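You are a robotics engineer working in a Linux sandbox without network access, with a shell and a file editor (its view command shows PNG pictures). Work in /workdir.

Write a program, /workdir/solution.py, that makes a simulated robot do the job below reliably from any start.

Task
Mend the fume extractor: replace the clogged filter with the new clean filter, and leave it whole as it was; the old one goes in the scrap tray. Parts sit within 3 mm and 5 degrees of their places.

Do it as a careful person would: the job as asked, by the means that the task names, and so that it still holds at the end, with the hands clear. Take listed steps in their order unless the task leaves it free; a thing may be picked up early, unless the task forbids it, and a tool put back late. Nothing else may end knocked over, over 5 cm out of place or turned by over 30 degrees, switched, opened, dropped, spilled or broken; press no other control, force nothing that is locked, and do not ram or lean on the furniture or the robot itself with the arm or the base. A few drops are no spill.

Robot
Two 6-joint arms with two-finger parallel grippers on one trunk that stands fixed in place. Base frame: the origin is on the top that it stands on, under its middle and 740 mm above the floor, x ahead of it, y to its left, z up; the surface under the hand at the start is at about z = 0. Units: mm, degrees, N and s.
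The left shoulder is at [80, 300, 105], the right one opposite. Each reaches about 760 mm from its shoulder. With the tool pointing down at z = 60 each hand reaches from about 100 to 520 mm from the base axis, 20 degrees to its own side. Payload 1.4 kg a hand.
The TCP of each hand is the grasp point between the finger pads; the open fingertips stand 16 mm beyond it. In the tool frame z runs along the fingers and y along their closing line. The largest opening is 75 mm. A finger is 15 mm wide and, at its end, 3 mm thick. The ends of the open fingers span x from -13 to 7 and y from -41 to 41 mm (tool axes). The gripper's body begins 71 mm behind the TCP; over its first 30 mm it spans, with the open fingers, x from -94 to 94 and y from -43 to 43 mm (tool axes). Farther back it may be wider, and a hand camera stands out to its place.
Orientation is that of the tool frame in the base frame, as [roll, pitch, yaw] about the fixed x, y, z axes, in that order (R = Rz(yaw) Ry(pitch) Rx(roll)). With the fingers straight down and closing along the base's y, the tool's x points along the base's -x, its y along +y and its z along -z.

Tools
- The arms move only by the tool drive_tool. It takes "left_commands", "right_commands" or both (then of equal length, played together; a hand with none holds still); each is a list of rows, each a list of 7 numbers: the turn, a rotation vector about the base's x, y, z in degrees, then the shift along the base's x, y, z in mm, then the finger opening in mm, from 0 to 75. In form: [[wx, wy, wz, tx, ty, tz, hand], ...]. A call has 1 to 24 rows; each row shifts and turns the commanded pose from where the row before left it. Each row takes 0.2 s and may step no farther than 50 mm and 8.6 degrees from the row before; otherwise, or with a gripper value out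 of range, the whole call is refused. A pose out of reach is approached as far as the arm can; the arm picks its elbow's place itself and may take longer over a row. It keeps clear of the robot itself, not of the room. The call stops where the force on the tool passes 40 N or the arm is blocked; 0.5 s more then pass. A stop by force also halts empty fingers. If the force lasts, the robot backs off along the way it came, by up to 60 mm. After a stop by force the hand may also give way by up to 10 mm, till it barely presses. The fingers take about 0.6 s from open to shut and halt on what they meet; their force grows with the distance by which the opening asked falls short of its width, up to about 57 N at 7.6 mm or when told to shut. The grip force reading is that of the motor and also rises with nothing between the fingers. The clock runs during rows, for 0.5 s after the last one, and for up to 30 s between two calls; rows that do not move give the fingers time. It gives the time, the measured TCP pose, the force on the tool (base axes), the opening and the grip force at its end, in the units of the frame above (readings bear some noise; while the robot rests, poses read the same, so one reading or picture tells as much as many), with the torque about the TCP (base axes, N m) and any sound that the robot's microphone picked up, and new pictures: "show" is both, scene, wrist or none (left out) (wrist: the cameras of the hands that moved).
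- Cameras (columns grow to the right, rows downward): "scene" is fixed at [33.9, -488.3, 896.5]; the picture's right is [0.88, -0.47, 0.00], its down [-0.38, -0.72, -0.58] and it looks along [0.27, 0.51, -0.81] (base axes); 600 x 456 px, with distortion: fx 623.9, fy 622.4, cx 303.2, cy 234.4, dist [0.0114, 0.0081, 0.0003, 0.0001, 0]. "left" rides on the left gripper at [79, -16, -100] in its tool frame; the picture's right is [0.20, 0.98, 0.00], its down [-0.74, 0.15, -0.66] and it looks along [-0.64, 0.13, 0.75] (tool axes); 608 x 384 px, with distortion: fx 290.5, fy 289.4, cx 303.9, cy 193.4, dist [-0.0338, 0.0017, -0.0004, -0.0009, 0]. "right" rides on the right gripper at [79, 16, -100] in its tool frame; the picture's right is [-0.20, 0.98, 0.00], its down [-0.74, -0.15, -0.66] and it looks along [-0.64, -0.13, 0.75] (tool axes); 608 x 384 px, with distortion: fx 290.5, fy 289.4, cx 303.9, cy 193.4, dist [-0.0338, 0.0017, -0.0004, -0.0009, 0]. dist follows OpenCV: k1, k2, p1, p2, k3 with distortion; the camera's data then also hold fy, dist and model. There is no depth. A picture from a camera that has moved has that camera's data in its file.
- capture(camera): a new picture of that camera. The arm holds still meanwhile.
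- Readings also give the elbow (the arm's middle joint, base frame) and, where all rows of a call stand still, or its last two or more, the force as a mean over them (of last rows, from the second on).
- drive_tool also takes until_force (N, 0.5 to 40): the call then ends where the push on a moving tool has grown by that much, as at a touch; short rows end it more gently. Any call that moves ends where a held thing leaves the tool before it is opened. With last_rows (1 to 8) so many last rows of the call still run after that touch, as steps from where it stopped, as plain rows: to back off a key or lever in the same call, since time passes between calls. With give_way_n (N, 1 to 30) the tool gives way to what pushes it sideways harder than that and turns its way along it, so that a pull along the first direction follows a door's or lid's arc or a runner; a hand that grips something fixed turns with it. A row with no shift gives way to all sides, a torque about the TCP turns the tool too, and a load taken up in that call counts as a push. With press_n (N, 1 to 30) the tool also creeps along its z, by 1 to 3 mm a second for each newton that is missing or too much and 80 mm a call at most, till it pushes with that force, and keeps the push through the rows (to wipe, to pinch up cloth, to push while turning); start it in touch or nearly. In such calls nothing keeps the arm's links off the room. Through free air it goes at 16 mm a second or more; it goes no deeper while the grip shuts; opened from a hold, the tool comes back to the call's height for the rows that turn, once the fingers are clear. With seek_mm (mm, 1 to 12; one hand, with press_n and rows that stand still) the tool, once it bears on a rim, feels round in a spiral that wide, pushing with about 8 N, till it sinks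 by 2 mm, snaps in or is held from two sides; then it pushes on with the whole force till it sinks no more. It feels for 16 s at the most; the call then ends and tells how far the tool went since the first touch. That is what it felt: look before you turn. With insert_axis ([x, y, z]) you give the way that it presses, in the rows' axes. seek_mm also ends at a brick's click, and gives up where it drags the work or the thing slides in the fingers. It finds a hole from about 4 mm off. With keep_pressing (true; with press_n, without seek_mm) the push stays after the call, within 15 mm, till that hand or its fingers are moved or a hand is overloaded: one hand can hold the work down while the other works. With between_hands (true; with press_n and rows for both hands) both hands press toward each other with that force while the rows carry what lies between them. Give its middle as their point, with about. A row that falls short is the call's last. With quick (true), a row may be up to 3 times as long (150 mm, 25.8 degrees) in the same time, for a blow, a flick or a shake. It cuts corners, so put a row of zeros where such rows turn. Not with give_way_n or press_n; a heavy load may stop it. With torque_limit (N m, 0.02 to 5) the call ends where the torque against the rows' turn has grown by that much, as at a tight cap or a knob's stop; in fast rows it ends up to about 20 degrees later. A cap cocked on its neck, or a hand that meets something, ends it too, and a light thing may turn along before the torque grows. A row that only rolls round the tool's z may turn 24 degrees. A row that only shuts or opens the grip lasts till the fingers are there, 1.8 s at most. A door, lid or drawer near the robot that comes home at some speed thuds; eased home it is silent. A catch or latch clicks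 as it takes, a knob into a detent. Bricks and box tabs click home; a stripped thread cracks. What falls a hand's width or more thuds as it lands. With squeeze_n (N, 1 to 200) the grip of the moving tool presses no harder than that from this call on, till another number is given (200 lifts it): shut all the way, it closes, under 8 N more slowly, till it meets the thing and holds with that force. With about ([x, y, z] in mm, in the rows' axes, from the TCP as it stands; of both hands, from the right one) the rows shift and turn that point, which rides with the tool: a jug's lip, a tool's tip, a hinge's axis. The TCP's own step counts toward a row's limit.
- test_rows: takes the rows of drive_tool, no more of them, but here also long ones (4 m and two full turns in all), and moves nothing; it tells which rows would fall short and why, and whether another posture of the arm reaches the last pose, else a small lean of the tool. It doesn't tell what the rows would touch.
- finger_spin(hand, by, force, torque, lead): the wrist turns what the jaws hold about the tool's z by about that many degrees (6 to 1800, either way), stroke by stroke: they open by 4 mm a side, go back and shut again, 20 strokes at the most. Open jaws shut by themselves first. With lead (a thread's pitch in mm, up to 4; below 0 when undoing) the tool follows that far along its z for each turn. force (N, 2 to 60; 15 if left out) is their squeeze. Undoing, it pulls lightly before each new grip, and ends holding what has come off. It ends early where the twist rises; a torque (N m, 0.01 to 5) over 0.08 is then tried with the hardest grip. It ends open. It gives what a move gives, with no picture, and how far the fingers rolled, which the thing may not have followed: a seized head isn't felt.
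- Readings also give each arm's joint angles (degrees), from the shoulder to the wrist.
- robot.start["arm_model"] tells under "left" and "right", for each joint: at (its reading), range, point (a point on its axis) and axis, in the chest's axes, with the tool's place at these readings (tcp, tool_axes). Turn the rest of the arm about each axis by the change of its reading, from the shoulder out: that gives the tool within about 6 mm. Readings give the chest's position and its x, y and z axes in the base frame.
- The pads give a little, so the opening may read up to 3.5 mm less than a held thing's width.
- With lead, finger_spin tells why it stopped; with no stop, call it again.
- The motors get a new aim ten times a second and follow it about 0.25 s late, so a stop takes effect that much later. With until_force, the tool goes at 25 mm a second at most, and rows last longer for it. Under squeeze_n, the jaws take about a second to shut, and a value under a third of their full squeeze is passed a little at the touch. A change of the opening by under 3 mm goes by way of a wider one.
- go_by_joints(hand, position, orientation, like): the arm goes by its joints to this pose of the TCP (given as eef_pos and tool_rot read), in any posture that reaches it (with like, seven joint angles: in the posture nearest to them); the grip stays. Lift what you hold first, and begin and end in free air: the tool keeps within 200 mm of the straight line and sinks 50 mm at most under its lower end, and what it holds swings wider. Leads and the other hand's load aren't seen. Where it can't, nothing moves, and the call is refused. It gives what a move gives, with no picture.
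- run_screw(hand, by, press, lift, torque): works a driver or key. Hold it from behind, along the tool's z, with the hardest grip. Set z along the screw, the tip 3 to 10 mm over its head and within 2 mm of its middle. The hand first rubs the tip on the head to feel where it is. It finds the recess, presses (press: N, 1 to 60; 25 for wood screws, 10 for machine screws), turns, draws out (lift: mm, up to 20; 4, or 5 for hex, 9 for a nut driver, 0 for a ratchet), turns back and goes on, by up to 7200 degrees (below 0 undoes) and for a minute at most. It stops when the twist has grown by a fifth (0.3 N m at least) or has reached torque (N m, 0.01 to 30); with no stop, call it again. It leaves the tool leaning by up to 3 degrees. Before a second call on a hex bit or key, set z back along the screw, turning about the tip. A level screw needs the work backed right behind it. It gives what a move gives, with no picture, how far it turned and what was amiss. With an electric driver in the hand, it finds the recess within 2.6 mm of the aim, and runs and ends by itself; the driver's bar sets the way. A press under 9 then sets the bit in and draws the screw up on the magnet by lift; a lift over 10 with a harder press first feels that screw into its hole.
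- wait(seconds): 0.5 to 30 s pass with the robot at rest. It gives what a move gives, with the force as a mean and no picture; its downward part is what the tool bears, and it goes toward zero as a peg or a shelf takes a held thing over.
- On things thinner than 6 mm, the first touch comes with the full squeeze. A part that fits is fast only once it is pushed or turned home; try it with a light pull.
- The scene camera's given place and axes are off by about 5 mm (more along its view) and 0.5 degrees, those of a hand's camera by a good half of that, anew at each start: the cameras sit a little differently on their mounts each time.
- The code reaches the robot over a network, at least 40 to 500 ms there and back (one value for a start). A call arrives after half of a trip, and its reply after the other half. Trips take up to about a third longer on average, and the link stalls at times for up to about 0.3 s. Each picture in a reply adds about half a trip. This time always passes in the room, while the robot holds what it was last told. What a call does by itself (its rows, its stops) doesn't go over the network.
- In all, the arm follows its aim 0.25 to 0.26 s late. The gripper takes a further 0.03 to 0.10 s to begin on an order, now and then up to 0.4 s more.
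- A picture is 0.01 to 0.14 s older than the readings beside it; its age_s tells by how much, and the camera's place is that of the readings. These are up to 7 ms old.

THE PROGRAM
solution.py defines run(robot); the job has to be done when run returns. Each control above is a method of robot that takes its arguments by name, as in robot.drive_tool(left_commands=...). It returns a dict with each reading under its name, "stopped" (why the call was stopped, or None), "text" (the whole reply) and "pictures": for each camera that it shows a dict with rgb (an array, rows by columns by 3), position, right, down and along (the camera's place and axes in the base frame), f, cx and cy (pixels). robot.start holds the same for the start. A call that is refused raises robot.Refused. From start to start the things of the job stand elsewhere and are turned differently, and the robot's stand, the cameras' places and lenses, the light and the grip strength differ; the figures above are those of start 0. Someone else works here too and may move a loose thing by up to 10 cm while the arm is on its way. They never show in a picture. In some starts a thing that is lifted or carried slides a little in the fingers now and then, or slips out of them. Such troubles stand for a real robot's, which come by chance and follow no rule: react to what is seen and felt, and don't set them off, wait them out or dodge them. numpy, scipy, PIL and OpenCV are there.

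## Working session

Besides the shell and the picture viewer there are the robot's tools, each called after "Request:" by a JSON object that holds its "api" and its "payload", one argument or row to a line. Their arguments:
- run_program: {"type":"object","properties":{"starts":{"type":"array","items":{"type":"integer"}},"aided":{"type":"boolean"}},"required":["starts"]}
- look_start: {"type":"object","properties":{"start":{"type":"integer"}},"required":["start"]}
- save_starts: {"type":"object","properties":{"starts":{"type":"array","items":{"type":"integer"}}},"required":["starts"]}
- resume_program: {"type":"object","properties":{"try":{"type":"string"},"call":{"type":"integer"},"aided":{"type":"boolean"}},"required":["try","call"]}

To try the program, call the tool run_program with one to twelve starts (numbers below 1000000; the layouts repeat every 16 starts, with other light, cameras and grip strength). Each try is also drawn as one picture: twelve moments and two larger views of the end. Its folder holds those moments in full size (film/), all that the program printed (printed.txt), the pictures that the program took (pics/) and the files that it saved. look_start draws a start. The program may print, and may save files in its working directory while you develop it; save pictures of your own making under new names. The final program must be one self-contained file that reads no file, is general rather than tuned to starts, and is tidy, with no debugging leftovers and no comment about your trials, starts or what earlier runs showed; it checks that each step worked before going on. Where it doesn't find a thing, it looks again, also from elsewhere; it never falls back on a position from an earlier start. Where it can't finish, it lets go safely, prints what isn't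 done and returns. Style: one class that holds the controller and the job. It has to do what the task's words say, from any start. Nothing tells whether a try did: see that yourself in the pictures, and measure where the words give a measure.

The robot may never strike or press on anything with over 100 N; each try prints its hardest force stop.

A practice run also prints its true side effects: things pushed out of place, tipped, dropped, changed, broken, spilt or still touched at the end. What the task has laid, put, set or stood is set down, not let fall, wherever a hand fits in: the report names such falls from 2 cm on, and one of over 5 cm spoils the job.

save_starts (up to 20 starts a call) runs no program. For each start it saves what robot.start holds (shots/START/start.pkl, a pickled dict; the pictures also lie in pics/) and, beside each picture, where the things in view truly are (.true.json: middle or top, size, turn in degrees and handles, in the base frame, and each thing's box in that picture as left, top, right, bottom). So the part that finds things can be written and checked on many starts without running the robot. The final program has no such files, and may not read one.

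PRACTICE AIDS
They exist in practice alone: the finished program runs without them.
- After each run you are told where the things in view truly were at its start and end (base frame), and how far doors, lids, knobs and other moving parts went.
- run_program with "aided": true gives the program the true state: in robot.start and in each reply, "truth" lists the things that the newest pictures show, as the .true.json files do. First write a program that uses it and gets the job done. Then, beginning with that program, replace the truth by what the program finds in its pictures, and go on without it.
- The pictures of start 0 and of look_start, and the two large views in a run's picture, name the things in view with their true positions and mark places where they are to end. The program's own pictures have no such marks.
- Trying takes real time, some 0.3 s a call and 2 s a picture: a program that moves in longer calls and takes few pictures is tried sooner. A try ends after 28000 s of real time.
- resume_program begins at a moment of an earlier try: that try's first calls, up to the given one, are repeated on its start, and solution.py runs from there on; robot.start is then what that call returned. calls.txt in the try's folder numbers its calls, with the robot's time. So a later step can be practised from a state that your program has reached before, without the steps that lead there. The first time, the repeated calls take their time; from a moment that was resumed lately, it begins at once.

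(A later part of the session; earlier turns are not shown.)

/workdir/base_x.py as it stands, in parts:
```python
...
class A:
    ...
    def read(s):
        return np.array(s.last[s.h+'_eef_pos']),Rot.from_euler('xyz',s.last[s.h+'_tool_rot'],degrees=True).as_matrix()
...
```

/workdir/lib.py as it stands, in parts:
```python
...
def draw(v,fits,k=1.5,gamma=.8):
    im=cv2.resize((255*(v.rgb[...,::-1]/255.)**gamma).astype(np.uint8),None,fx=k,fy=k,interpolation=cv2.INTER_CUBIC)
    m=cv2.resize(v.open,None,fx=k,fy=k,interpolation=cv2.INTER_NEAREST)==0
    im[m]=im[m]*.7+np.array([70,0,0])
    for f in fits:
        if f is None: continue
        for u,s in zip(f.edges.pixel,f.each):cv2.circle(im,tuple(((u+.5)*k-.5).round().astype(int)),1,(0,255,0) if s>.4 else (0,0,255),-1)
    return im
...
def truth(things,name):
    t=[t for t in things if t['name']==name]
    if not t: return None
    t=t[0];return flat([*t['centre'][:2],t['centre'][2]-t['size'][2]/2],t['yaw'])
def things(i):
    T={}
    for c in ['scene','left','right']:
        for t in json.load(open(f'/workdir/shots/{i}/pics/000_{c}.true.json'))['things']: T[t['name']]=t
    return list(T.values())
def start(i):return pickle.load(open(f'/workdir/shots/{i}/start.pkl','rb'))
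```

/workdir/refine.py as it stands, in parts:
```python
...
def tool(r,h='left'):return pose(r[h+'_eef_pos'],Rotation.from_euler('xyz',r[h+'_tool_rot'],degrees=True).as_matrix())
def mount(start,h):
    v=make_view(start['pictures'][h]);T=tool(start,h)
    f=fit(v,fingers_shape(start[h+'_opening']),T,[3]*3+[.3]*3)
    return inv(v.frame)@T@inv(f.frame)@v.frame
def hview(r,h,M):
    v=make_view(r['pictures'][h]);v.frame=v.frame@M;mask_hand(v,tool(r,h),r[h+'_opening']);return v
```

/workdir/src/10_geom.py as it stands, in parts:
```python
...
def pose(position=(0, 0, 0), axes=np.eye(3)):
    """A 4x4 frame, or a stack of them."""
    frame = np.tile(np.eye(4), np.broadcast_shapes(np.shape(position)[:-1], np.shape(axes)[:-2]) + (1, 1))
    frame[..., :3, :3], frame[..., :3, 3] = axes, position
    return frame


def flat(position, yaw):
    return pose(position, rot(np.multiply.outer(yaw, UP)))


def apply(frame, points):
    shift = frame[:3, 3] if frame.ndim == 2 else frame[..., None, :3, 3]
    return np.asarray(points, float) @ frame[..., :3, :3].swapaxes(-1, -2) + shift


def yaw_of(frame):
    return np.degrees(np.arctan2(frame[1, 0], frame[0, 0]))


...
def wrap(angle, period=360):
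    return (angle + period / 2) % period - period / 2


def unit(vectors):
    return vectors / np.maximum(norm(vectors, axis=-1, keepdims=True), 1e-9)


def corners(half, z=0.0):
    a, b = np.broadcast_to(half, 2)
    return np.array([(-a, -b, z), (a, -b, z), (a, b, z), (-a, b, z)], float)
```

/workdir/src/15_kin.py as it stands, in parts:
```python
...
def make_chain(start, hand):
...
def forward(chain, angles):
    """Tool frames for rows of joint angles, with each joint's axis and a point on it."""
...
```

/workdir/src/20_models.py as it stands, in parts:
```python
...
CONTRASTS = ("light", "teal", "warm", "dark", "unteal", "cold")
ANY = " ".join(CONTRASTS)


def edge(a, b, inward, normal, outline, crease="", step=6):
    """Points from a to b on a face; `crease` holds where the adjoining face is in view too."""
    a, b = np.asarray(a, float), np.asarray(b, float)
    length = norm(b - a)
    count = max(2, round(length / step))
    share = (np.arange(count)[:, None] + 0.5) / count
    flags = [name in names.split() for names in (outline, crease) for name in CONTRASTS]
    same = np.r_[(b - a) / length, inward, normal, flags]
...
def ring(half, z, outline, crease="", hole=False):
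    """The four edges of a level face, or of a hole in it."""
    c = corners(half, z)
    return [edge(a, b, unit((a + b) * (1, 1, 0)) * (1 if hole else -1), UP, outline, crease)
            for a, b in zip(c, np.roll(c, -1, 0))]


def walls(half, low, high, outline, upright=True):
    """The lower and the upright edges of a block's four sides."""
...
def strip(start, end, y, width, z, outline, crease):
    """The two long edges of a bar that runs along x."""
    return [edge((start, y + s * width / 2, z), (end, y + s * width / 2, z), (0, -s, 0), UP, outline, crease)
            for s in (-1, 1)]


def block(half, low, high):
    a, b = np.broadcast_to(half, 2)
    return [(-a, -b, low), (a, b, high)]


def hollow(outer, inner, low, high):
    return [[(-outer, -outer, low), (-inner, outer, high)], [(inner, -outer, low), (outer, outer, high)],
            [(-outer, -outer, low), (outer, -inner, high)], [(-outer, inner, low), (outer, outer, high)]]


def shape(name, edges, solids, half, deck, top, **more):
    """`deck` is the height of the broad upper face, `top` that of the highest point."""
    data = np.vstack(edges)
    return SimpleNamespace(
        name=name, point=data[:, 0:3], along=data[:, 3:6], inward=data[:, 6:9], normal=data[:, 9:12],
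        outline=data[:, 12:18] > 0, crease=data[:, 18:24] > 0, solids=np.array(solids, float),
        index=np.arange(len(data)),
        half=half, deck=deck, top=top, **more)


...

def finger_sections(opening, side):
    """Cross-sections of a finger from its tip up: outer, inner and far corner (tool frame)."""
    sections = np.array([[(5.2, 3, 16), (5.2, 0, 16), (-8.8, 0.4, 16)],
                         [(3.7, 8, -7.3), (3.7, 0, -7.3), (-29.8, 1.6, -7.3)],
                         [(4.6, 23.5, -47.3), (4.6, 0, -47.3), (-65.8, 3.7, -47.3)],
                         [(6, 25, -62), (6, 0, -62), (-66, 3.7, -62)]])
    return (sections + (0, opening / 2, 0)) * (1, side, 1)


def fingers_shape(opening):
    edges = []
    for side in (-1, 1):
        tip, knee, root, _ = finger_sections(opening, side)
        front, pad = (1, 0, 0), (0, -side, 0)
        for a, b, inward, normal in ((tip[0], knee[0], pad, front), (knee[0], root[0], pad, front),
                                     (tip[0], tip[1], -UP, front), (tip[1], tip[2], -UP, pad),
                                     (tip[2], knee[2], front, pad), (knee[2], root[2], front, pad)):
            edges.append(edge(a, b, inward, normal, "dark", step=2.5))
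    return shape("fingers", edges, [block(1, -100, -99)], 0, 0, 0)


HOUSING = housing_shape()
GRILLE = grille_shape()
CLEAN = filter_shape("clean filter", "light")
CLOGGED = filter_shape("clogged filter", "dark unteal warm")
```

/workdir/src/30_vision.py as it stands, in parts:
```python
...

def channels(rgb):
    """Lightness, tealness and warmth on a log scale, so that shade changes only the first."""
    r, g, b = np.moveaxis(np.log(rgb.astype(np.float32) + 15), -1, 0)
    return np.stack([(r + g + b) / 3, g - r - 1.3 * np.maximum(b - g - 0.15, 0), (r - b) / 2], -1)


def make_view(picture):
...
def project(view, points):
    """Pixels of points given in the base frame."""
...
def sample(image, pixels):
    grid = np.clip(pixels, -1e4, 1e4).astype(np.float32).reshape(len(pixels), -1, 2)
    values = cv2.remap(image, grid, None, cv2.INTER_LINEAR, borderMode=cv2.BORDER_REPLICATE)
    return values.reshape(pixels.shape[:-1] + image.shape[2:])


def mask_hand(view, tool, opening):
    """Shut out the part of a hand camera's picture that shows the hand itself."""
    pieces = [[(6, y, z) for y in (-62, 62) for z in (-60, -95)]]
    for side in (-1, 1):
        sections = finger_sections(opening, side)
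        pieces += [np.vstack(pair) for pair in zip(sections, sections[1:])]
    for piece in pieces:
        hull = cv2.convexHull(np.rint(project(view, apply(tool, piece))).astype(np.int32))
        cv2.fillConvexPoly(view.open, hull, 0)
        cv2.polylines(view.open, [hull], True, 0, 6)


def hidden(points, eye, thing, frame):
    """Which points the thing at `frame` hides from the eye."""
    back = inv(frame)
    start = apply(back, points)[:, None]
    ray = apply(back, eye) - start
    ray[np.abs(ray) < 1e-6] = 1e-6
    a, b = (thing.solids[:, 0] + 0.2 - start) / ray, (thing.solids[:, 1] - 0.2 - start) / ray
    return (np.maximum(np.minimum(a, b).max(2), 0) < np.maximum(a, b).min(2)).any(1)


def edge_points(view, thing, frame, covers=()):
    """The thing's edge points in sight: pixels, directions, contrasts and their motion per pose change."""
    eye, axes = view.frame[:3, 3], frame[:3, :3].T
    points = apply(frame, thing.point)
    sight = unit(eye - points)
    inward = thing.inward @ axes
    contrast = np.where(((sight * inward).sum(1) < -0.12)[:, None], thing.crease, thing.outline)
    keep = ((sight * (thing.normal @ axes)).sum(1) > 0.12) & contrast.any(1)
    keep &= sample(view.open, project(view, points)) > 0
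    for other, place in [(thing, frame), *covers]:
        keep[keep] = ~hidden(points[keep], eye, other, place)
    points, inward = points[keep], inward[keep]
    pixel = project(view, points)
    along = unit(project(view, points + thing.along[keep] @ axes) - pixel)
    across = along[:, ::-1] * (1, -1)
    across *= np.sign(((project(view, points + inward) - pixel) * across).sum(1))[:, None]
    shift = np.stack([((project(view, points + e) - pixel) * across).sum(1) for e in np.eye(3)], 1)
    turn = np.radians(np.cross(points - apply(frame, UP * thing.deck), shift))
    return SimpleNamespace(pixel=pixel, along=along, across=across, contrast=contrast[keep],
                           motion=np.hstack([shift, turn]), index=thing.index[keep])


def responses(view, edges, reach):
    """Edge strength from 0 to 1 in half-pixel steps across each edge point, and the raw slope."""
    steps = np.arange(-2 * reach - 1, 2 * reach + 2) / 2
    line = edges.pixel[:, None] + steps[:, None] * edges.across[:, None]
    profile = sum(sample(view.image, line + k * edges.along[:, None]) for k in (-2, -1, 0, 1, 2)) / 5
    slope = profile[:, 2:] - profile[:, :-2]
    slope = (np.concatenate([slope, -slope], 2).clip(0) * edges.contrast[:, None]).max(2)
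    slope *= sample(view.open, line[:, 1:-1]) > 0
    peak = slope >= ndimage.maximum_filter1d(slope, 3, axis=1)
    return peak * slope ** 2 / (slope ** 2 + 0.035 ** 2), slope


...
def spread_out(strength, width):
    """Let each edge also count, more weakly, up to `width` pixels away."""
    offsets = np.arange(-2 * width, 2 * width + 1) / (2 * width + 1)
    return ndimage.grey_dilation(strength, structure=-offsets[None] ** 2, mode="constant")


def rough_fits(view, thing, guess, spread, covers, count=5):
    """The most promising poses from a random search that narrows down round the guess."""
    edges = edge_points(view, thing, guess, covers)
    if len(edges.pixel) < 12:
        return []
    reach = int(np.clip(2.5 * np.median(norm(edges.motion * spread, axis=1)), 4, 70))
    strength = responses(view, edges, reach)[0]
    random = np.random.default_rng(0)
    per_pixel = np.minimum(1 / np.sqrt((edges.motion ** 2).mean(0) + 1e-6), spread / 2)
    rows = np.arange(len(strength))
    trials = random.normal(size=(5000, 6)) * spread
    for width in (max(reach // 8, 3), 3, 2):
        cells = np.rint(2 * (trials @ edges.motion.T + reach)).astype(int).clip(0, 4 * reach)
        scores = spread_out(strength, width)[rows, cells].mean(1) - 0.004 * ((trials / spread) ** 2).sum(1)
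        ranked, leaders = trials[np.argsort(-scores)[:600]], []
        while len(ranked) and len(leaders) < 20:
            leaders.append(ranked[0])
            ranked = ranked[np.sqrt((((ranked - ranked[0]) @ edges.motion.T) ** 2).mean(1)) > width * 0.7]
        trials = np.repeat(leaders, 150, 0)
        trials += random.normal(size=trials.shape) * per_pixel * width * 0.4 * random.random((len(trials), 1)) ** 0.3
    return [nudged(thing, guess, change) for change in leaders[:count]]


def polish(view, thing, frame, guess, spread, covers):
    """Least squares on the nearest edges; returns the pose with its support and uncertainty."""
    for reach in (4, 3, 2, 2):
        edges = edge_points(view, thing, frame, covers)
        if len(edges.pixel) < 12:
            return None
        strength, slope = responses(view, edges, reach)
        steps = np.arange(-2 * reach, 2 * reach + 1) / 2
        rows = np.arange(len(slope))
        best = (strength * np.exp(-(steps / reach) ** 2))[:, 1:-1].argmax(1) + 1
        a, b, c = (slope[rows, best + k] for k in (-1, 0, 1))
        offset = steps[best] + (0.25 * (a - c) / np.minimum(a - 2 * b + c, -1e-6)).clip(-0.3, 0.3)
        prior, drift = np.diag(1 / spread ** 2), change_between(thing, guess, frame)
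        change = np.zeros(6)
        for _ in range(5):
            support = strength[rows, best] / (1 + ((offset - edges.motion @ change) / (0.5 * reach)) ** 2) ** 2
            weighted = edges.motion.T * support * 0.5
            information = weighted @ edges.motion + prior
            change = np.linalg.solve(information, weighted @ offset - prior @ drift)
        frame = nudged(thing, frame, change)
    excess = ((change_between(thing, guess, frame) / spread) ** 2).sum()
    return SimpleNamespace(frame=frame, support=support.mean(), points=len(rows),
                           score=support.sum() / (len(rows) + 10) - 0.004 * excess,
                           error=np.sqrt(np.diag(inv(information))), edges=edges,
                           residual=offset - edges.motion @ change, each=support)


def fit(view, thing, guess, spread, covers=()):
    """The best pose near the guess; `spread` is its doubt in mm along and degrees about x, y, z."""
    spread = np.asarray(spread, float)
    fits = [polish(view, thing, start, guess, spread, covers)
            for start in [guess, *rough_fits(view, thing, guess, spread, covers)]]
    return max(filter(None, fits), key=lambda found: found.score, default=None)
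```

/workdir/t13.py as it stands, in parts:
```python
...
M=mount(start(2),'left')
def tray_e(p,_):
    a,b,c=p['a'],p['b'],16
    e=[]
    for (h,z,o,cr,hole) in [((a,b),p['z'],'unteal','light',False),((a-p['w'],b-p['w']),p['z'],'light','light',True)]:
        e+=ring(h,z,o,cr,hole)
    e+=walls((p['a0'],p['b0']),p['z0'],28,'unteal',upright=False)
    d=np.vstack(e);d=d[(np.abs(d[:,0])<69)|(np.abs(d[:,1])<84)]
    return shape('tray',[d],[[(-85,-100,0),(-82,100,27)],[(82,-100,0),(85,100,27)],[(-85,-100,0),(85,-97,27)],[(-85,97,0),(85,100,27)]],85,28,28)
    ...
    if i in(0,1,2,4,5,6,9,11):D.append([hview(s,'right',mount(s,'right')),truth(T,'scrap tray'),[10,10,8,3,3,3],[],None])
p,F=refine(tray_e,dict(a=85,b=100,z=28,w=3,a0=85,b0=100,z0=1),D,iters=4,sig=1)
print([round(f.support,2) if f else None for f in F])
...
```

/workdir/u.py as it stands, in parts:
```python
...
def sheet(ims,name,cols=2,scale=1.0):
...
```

View /workdir/v/a.png

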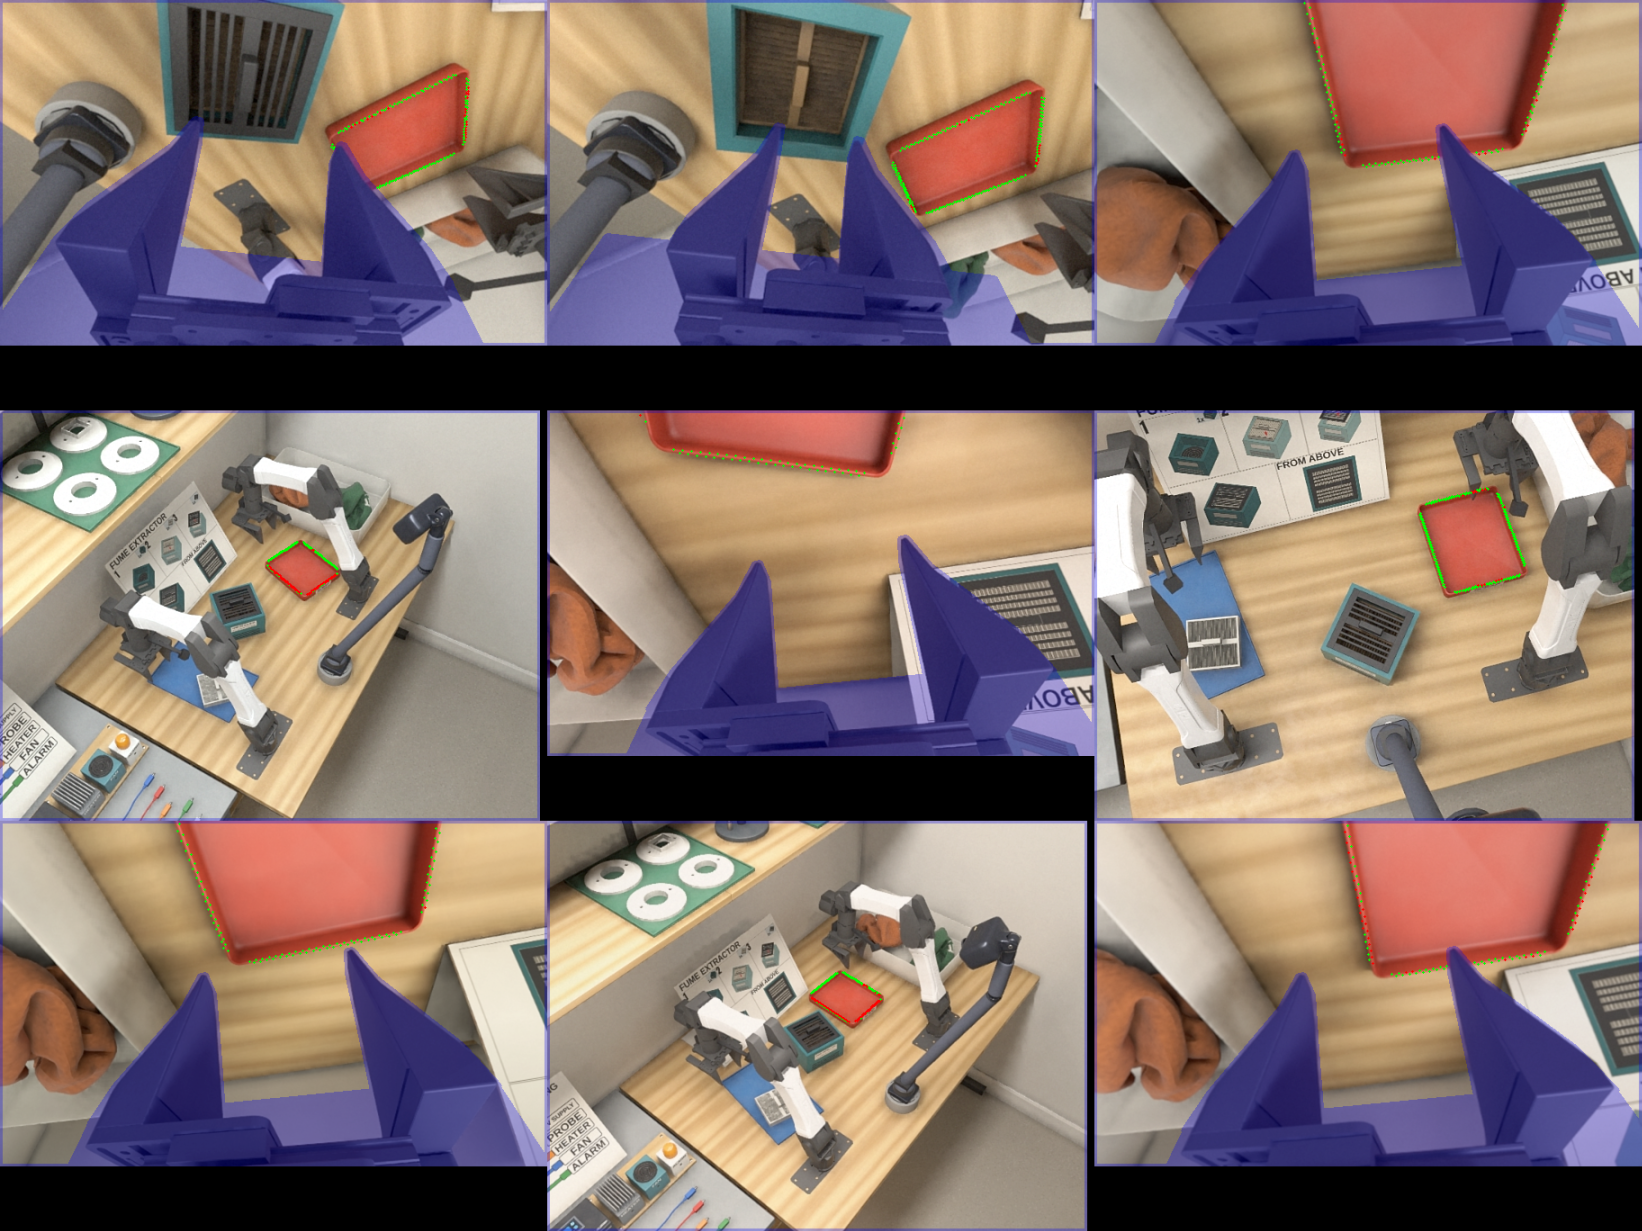

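```bash
cd /workdir && python - <<'E'
s=open('t13.py').read()
a=s.index('def tray_e');b=s.index('D=[[')
s=s[:a]+'''def tray_e(p,_):
    e=ring((p['a'],p['b']),p['z'],'unteal')+walls((p['a0'],p['b0']),p['z0'],28,'unteal',upright=False)
    d=np.vstack(e);d=d[(np.abs(d[:,0])<69)|(np.abs(d[:,1])<84)]
    return shape('tray',[d],[block(1,0,1)],85,28,28)
'''+s[b:]
s=s.replace("z=28,w=3,a0=85,b0=100,z0=1","z=28,a0=83,b0=98,z0=1").replace('sig=1','sig=2')
open('t13.py','w').write(s)
E
python t13.py
```

```text
0 sup 0.779 min 0.44 {'a': 83.86, 'b': 98.44, 'z': 29.49, 'a0': 82.15, 'b0': 97.6, 'z0': 3.61}
1 sup 0.827 min 0.52 {'a': 83.61, 'b': 98.1, 'z': 29.43, 'a0': 82.02, 'b0': 97.15, 'z0': 3.93}
2 sup 0.830 min 0.57 {'a': 83.62, 'b': 98.1, 'z': 29.32, 'a0': 81.96, 'b0': 96.75, 'z0': 3.95}
3 sup 0.833 min 0.61 {'a': 83.62, 'b': 98.09, 'z': 29.32, 'a0': 81.92, 'b0': 96.57, 'z0': 3.92}
sd {'a': 0.55, 'b': 0.39, 'z': 1.2, 'a0': 0.86, 'b0': 0.79, 'z0': 1.37}
[np.float64(0.94), np.float64(0.94), np.float64(0.89), np.float64(0.89), np.float64(0.89), np.float64(0.88), np.float64(0.83), np.float64(0.94), np.float64(0.78), np.float64(0.9), np.float64(0.83), np.float64(0.86), np.float64(0.89), np.float64(0.73), np.float64(0.96), np.float64(0.69), np.float64(0.79), np.float64(0.89), np.float64(0.79), np.float64(0.88), np.float64(0.7), np.float64(0.65), np.float64(0.61)]
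```

```bash
cd /workdir && python - <<'E'
s=open('src/20_models.py').read()
a=s.index('def shape(');b=s.index('def finger_sections')
s=s[:a]+'''def dots(half, z, count=6):
    """Points evenly along the sides of a level rectangle."""
    c = corners(half, z)
    return np.vstack([np.linspace(a, b, count, endpoint=False) for a, b in zip(c, np.roll(c, -1, 0))])


def shape(name, edges, solids, half, deck, top, **more):
    """`deck` is the height of the broad upper face, `top` that of the highest point."""
    data = np.vstack(edges)
    return SimpleNamespace(
        name=name, edges=data, point=data[:, 0:3], along=data[:, 3:6], inward=data[:, 6:9], normal=data[:, 9:12],
        outline=data[:, 12:18] > 0, crease=data[:, 18:24] > 0, solids=np.array(solids, float).reshape(-1, 2, 3),
        half=half, deck=deck, top=top, **more)


def filter_shape(name, outline, colour):
    edges = ring(50, 20, outline, "light") + ring(46.1, 20, "light", "light", hole=True)
    edges += walls(50, 1.5, 20, ANY, upright=False) + ring((17.9, 5), 33.7, "light", "light")
    edges += strip(-46, -18, 0, 10, 20, "light", "light") + strip(18, 46, 0, 10, 20, "light", "light")
    return shape(name, edges, [block(50, 0, 20), block((17.9, 5), 20, 33.7)], 50, 20, 34,
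                 colour=colour, inside=np.vstack([dots(43, 20), dots(25, 20, 3)]), outside=dots(63, 12),
                 tab=10, grip_gap=1.0, seat=50)


def grille_shape():
    edges = ring(60, 10, "dark unteal") + walls(60, 6.5, 10, "dark unteal", upright=False)
    edges += ring(47.4, 10, ANY, "light", hole=True) + strip(-47, 47, 0, 14, 10, ANY, "light")
    for y in (-36, -26, -16, 16, 26, 36):
        edges += strip(-47, 47, y, 3.8, 10, ANY, "light")
    solids = hollow(60, 47.4, 6.5, 10) + [block((47, 7), 6.5, 10), block((20, 6), 10, 28)]
    return shape("grille", edges, solids, 60, 10, 28,
                 colour=BLACK, inside=np.vstack([dots(54, 10), dots((35, 1), 10, 3)]), outside=dots(70, 8),
                 tab=12, grip_gap=2.5, seat=86)


def housing_shape():
    edges = ring(68, 92, "teal", "teal light") + walls(68, 2, 92, "teal dark")
    edges += ring(52.8, 92, "light", "light", hole=True) + ring(50.7, 90.3, "light teal", "light teal", hole=True)
    return shape("extractor", edges, hollow(68, 52.8, 0, 92) + hollow(68, 50.7, 0, 90.3) + [block(68, 0, 50)],
                 68, 92, 92, colour=TEAL, inside=dots(64, 92, 8), outside=np.vstack([dots(82, 92), dots(35, 92, 3)]))


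def tray_shape():
    edges = np.vstack(ring((84, 98.5), 28, "unteal") + walls((82, 97), 3, 28, "unteal", upright=False))
    straight = (np.abs(edges[:, 0]) < 69) | (np.abs(edges[:, 1]) < 84)
    return shape("scrap tray", edges[straight], [], (85, 100), 28, 28, colour=RED, floor=4,
                 inside=np.vstack([dots((76, 91), 24), dots(45, 15, 3)]), outside=dots((96, 111), 20))


def fitted(part):
    """The part together with the housing that it sits in, in the part's frame."""
    lift = UP * part.seat
    edges = HOUSING.edges.copy()
    edges[:, :3] -= lift
    return shape(part.name, [part.edges, edges], np.vstack([part.solids, HOUSING.solids - lift]),
                 HOUSING.half, part.deck, max(part.top, HOUSING.top - part.seat),
                 colour=TEAL, inside=HOUSING.inside - lift, outside=HOUSING.outside - lift)


'''+s[b:]
a=s.index('HOUSING = housing_shape()')
s=s[:a]+'''HOUSING = housing_shape()
TRAY = tray_shape()
GRILLE = grille_shape()
CLEAN = filter_shape("clean filter", "light", GREY)
CLOGGED = filter_shape("clogged filter", "dark unteal warm", BROWN)

'''
s=s.replace('''ANY = " ".join(CONTRASTS)
''','''ANY = " ".join(CONTRASTS)

# Colours as (light, teal, warm) against the wooden table top, each with its tolerance.
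WOOD = ((-0.1, 0, 0), (0.55, 0.11, 0.09))
TEAL = ((-0.5, 0.55, -0.4), (0.8, 0.25, 0.14))
RED = ((-0.3, -0.65, 0.25), (0.7, 0.35, 0.22))
BLACK = ((-0.8, 0.17, -0.24), (0.55, 0.14, 0.12))
GREY = ((-0.05, 0.15, -0.2), (0.6, 0.14, 0.11))
BROWN = ((-0.85, 0, -0.05), (0.45, 0.16, 0.14))
''').replace('[block(1, -100, -99)], 0, 0, 0)','[], 0, 0, 0)')
open('src/20_models.py','w').write(s)

s=open('src/30_vision.py').read()
a=s.index('def mask_hand');b=s.index('def hidden')
s=s[:a]+'''def mask_out(view, points, margin=3):
    """Shut out the part of the picture that these points span."""
    hull = cv2.convexHull(np.rint(project(view, points).clip(-5e3, 5e3)).astype(np.int32))
    cv2.fillConvexPoly(view.open, hull, 0)
    cv2.polylines(view.open, [hull], True, 0, 2 * margin)


def mask_hand(view, tool, opening):
    mask_out(view, apply(tool, [(6, y, z) for y in (-62, 62) for z in (-60, -95)]))
    for side in (-1, 1):
        sections = finger_sections(opening, side)
        for pair in zip(sections, sections[1:]):
            mask_out(view, apply(tool, np.vstack(pair)))


def mask_arm(view, joints, tool):
    """Shut out an arm that stands in the picture, from its joints and its tool."""
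    ball = 48 * unit(np.vstack([np.eye(3), -np.eye(3), corners(1, 1), corners(1, -1)]))
    chain = np.vstack([joints, apply(tool, (0, 0, -75))])
    for a, b in zip(chain, chain[1:]):
        mask_out(view, np.vstack([a + ball, b + ball]), 1)
    mask_out(view, apply(tool, np.vstack([corners((12, 44), 16), corners((40, 55), -75) - (40, 0, 0)])), 1)
    mask_out(view, apply(tool, np.vstack([corners(12, -100), corners(18, -100) + (82, 0, 0)])), 1)


def without(view, part, frame):
    """The same view with a part shut out."""
    rest = SimpleNamespace(**{**vars(view), "open": view.open.copy()})
    low = part.solids[:, 0, 2].min()
    mask_out(rest, apply(frame, np.vstack([corners(part.half, low), corners(part.half, part.deck)])), 1)
    return rest


'''+s[b:]
s=s.replace('''def edge_points(view, thing, frame, covers=()):''','''def edge_points(view, thing, frame, covers=(), masked_too=False):''')
s=s.replace('''    keep &= sample(view.open, project(view, points)) > 0
''','''    pixel = project(view, points)
    keep &= (np.abs(pixel / view.centre - 1) < 1.15).all(1) if masked_too else sample(view.open, pixel) > 0
''').replace('''    points, inward = points[keep], inward[keep]
    pixel = project(view, points)
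''','''    points, inward, pixel = points[keep], inward[keep], pixel[keep]
''').replace(''',
                           motion=np.hstack([shift, turn]), index=thing.index[keep])''',''', motion=np.hstack([shift, turn]))''')
s=s.replace('''Edge strength from 0 to 1 in half-pixel steps across each edge point, and the raw slope."""''','''In half-pixel steps across each edge point: edge strength from 0 to 1, slope, and what is in sight."""''')
s=s.replace('''    slope *= sample(view.open, line[:, 1:-1]) > 0
''','''    seen = sample(view.open, line[:, 1:-1]) > 0
''').replace("return peak * slope ** 2 / (slope ** 2 + 0.035 ** 2), slope","return seen * peak * slope ** 2 / (slope ** 2 + 0.035 ** 2), slope, seen")
s=s.replace("    edges = edge_points(view, thing, guess, covers)\n","    edges = edge_points(view, thing, guess, covers, masked_too=True)\n")
s=s.replace("    strength = responses(view, edges, reach)[0]\n","    strength, _, seen = responses(view, edges, reach)\n")
s=s.replace("scores = spread_out(strength, width)[rows, cells].mean(1) - 0.004 * ((trials / spread) ** 2).sum(1)","""gain = np.maximum(spread_out(strength, width), ~seen * NEUTRAL)
        scores = gain[rows, cells].sum(1) - DOUBT * ((trials / spread) ** 2).sum(1)""")
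s=s.replace("strength, slope = responses(view, edges, reach)","strength, slope, _ = responses(view, edges, reach)")
s=s.replace("score=support.sum() / (len(rows) + 10) - 0.004 * excess,","score=(support - NEUTRAL).sum() - DOUBT * excess,")
s=s.replace('''

def channels(rgb):''','''
NEUTRAL = 0.4  # the support at which an edge point speaks neither for nor against a pose
DOUBT = 0.6  # what a pose loses for lying one spread off the guess


def channels(rgb):''')
s+='''
TABLE = np.stack(np.meshgrid(np.arange(0, 600, 5.0), np.arange(-500, 500, 5.0), [0.0], indexing="ij"), -1)[:, :, 0]


def wood_colour(view):
    """The table top's colour in this picture."""
    pixels = project(view, TABLE[20:95:2, 15:-15:2])
    light, teal, warm = colours = sample(view.image, pixels)[sample(view.open, pixels) > 0].T
    wooden = (light > 4.2) & (np.abs(teal + 0.22) < 0.17) & (np.abs(warm - 0.3) < 0.17)
    return np.median(colours[:, wooden], 1) if wooden.sum() > 50 else np.array([4.9, -0.2, 0.26])


def likeness(view, colour):
    """For each pixel, how like this colour it is, from 0 to 1."""
    middle, tolerance = colour
    distance = (((view.image - wood_colour(view) - middle) / tolerance) ** 2).sum(-1)
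    return (view.open / (1 + distance ** 3)).astype(np.float32)


def search(view, thing, height, spread):
    """Look all over the table for a thing that stands at about this height."""
    match = likeness(view, thing.colour)

    def patch_score(frames):
        inside, outside = (sample(match, project(view, apply(frames, points))).mean(-1)
                           for points in (thing.inside, thing.outside))
        return inside - outside

    cells = TABLE[16:112:2, 6:-6:2].reshape(-1, 3) + UP * height
    cells = cells[np.argsort(-patch_score(pose(cells)))[:250]]
    frames = flat(cells[:, None], np.arange(0, 180, 10.0)).reshape(-1, 4, 4)
    scores = patch_score(frames)
    fits = []
    for _ in range(4):
        best = scores.argmax()
        if scores[best] < 0.15:
            break
        fits += [fit(view, thing, frames[best] @ flat((0, 0, 0), turn), spread) for turn in (0, 90)]
        scores[norm(frames[:, :3, 3] - frames[best, :3, 3], axis=1) < 25] = 0
    fits = list(filter(None, fits))
    for found in fits:
        pixels = project(view, apply(found.frame, thing.inside))
        found.colour = sample(match, pixels).sum() / max(sample(view.open, pixels).sum(), 4)
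        found.share = sample(view.open, pixels).mean()
    return max((found for found in fits if found.colour > 0.4), key=lambda found: found.score, default=None)
'''
open('src/30_vision.py','w').write(s)
E
cat > t14.py <<'E'
from refine import *
FG=fitted(GRILLE)
def views(s):
    v=make_view(s['pictures']['scene'])
    for h in('left','right'):
        ch=make_chain(s,h);T,_,P=forward(ch,np.array(s[h+'_joint angles'])[None,JOINTS]);mask_arm(v,P[0],T[0])
    return [v]+[hview(s,h,mount(s,h)) for h in('left','right')]
ims=[]
for i in range(16):
    s=start(i);T=things(i);V=views(s);F=[]
    for c,v in zip('SLR',V):
        out='%2d %s'%(i,c);t0=time.time()
        for th,z,nm in[(FG,86,'intake grille'),(CLEAN,3,'clean filter'),(TRAY,0,'scrap tray')]:
            f=search(v,th,z,[8,8,2,.5,.5,6] if c=='S' else [8,8,6,2,2,6])
            if c=='S':F.append(f)
            if f is None: out+=' | '+' '*44;continue
            t=truth(T,nm);d=f.frame[:3,3]-t[:3,3]
            out+=' | %4.0f %4.0f %3.0f %4.0f s%.2f n%3d sc%4.0f c%.2f v%.1f'%(*d,wrap(yaw_of(f.frame)-yaw_of(t),180),f.support,f.points,f.score,f.colour,f.share)
        if out.strip(' |')[4:]: print(out,'%.1f'%(time.time()-t0))
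    ims.append(draw(V[0],F,1))
sheet(ims[:6],'a',3,.9);sheet(ims[6:12],'b',3,.9);sheet(ims[12:],'c',3,.9)
E
python t14.py
```

```text
 0 S |   -4    7  -4   -1 s0.63 n522 sc 118 c0.92 v1.0 |   -9    2   2    0 s0.74 n181 sc  61 c0.95 v1.0 |   -8    7   0   -0 s0.95 n 27 sc  13 c0.99 v0.3 1.8
 0 L |                                              |   -1   -1   4    0 s0.79 n 94 sc  36 c1.00 v0.4 |                                              1.0
 0 R |  283 -134 -16   -6 s0.23 n231 sc -45 c0.44 v0.5 |   99 -160  12   49 s0.23 n126 sc -25 c0.55 v0.9 |   -7   -3  -3    1 s0.80 n 57 sc  16 c0.67 v0.6 1.1
 1 S |   16  -12   1    1 s0.80 n487 sc 195 c0.82 v1.0 |  291 -438  -2   44 s0.24 n197 sc -31 c0.74 v1.0 |   17  -16   1    0 s0.83 n101 sc  43 c0.74 v1.0 1.6
 1 L |                                              |  287  -71  -6   34 s0.12 n 97 sc -29 c0.99 v0.5 |                                              0.5
 1 R |                                              |  275 -368   9  -47 s0.39 n108 sc  -5 c0.41 v0.6 |                                              1.1
 2 S |   16   -1   0    1 s0.85 n506 sc 227 c0.99 v1.0 |   16   -0  -2    0 s0.74 n178 sc  60 c0.77 v0.9 |   19    0   1    0 s0.81 n 88 sc  36 c0.87 v0.9 1.7
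 2 L |                                              |  267 -191  -2    9 s0.16 n148 sc -38 c0.76 v0.8 |                                              1.3
 2 R |                                              |  241 -383   4  -82 s0.21 n165 sc -35 c0.60 v0.9 |    7    8  -1   90 s0.70 n 54 sc  15 c0.50 v0.6 0.9
 3 S |    3    8  -0    2 s0.63 n156 sc  35 c0.56 v0.4 |    1    8  -1    0 s0.61 n195 sc  41 c0.93 v1.0 |    1   12   0    1 s0.74 n 70 sc  22 c0.78 v0.8 1.4
 3 L |                                              |  302 -199   3   -3 s0.25 n118 sc -21 c0.59 v0.6 |                                              0.9
 3 R |                                              |  294 -477  -3    0 s0.25 n160 sc -27 c0.58 v0.9 |                                              1.0
 4 S |    2  -22   1   -1 s0.73 n509 sc 169 c0.80 v1.0 |    1  -19  -2   -1 s0.64 n 80 sc  19 c0.95 v0.4 |    0  -24   1   -0 s0.82 n 97 sc  39 c0.77 v0.9 1.6
 4 L |  127   60  -1   58 s0.19 n 70 sc -16 c0.70 v0.2 |  267  -82   0  -71 s0.30 n 85 sc -12 c0.58 v0.4 |                                              1.2
 4 R |  143 -104  -2  -44 s0.34 n102 sc  -6 c0.54 v0.4 |  261 -354   1  -62 s0.17 n143 sc -37 c0.49 v0.8 |   -4   -1  -4    1 s0.82 n 52 sc  15 c0.55 v0.6 1.6
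 5 S |    5    3   3    0 s0.79 n527 sc 205 c0.95 v1.0 |    6   10  -1    0 s0.72 n159 sc  50 c0.94 v0.9 |                                              1.8
 5 L |                                              |   -4   -6  -2    3 s0.90 n132 sc  65 c0.95 v0.9 |                                              1.3
 5 R |  167 -243   3  -38 s0.22 n154 sc -30 c0.50 v0.4 |   38 -707 -11  -67 s0.17 n187 sc -49 c0.45 v1.0 |   12   17  -2   87 s0.80 n 47 sc  16 c0.49 v0.5 1.1
 6 S |   12  -18   1    0 s0.73 n520 sc 172 c0.43 v1.0 |    8  -15  -1    1 s0.80 n158 sc  62 c0.99 v0.8 |   14  -19   2    1 s0.73 n101 sc  30 c0.73 v1.0 1.7
 6 L |                                              |  287 -164   9   47 s0.18 n110 sc -28 c0.51 v0.7 |                                              0.6
 6 R |  238  -68   1  -50 s0.29 n200 sc -23 c0.62 v0.5 |  256 -387  -2   23 s0.21 n118 sc -25 c0.53 v0.6 |   15   -2  -0   67 s0.08 n 39 sc -13 c0.45 v0.4 1.5
 7 S |    5   -4  -1   -1 s0.71 n533 sc 163 c0.47 v1.0 |    6   -4  -2   -0 s0.78 n127 sc  47 c0.94 v0.8 |    3   -2  -1    0 s0.67 n 96 sc  24 c0.80 v0.9 1.7
 7 L |                                              |  273 -187   2   25 s0.20 n151 sc -31 c0.79 v0.9 |                                              0.6
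 7 R |                                              |  276 -359   3  -39 s0.14 n122 sc -34 c0.81 v0.9 |    2    1  -2   -1 s0.94 n 55 sc  25 c0.49 v0.6 0.8
 8 S |    5   -7  -1   -0 s0.76 n485 sc 174 c0.45 v1.0 |    3   -4  -1   -0 s0.81 n116 sc  46 c0.96 v0.6 |    1   -4   2   -0 s0.79 n102 sc  37 c0.83 v1.0 1.6
 8 L |  188   96   1   16 s0.10 n228 sc -70 c0.42 v0.5 |  285   -7  -6   89 s0.26 n104 sc -22 c0.99 v0.6 |                                              1.4
 8 R |                                              |  253 -362  -0   80 s0.22 n166 sc -31 c0.48 v0.9 |                                              0.5
 9 S |    3    9  -2    0 s0.84 n519 sc 229 c0.93 v1.0 |    2    6   3   -0 s0.73 n196 sc  64 c0.75 v1.0 |    9   35  -0  -27 s0.09 n 65 sc -21 c0.43 v0.7 1.8
 9 L |                                              |    2    2  -2   -1 s0.82 n142 sc  58 c0.89 v0.8 |                                              0.5
 9 R |                                              |  -59 -520   5   58 s0.09 n 98 sc -31 c0.99 v0.6 |                                              0.8
10 S |    4    0  -1    0 s0.82 n504 sc 209 c0.46 v1.0 |    5    0  -2   -0 s0.88 n132 sc  63 c0.93 v0.7 |    3    2   1    0 s0.80 n101 sc  39 c0.72 v1.0 1.8
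10 L |                                              |   76  282   2  -13 s0.25 n128 sc -22 c0.68 v0.8 |                                              0.5
10 R |                                              |  299 -414   5   75 s0.20 n119 sc -29 c0.80 v0.7 |   23    5 -10  -88 s0.71 n 52 sc  11 c0.44 v0.5 0.8
11 S |   -3    2  -2   -1 s0.85 n506 sc 229 c0.98 v1.0 |   -0    2  -2   -1 s0.82 n197 sc  82 c0.76 v1.0 |   -8    2   0   -1 s0.89 n 45 sc  21 c0.55 v0.4 1.7
11 L |  353  298   4   75 s0.02 n 58 sc -23 c0.52 v0.4 |  308 -150   0  -39 s0.11 n109 sc -33 c0.98 v0.6 |                                              1.4
11 R |                                              |  315 -293   6    9 s0.21 n106 sc -24 c0.79 v0.6 |   -2    1  -0    1 s0.87 n 81 sc  36 c0.60 v0.8 0.8
12 S |    3    7  -2    0 s0.66 n520 sc 132 c0.54 v1.0 |    5    8  -2    0 s0.88 n144 sc  69 c0.96 v0.7 |    1   12  -1    1 s0.69 n 88 sc  22 c0.84 v0.9 1.6
12 L |                                              |   -4    1  -2    2 s0.90 n 52 sc  26 c1.00 v0.4 |                                              0.5
12 R |                                              |  218 -475   3   -1 s0.18 n119 sc -28 c0.64 v0.7 |   -6   -2   4    1 s0.90 n 57 sc  25 c0.68 v0.6 1.3
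13 S |    3   -1  -0    0 s0.86 n506 sc 231 c0.99 v1.0 |    2    1  -2    1 s0.86 n181 sc  83 c0.93 v1.0 |    4    1  -0    1 s0.80 n 54 sc  21 c0.83 v0.6 1.7
13 L |                                              |    1    2  -4    2 s0.92 n 79 sc  40 c1.00 v0.5 |                                              0.6
13 R |                                              |  205 -248   6  -62 s0.12 n 97 sc -31 c0.78 v0.6 |   -4    4   1   -1 s0.93 n 60 sc  28 c0.47 v0.6 0.8
14 S |  -14   11  -1   -0 s0.75 n419 sc 145 c0.63 v0.7 |  -13    8  -2   -0 s0.78 n197 sc  75 c0.96 v1.0 |  -17   15  -1    0 s0.63 n102 sc  22 c0.75 v1.0 1.5
14 L |                                              |  274 -202   1  -12 s0.22 n110 sc -21 c0.82 v0.6 |                                              0.6
14 R |  220  -80   4  -30 s0.35 n 46 sc  -3 c0.95 v0.1 |  124 -756  -8   73 s0.16 n168 sc -43 c0.90 v1.0 |    7   -3  -2    2 s0.92 n 34 sc  17 c0.45 v0.4 1.2
15 S |   -4    6  -5    0 s0.66 n527 sc 133 c0.53 v1.0 |  199 -168  -2   21 s0.23 n197 sc -35 c0.81 v1.0 |   -8   14  -2   -0 s0.59 n102 sc  16 c0.76 v1.0 1.7
15 L |                                              |  201 -171   2  -70 s0.23 n102 sc -20 c0.89 v0.5 |                                              0.5
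15 R |                                              |  227 -498  -3   28 s0.16 n129 sc -34 c0.62 v0.8 |    3   -4  -3    5 s0.92 n 53 sc  23 c0.65 v0.5 1.5
```

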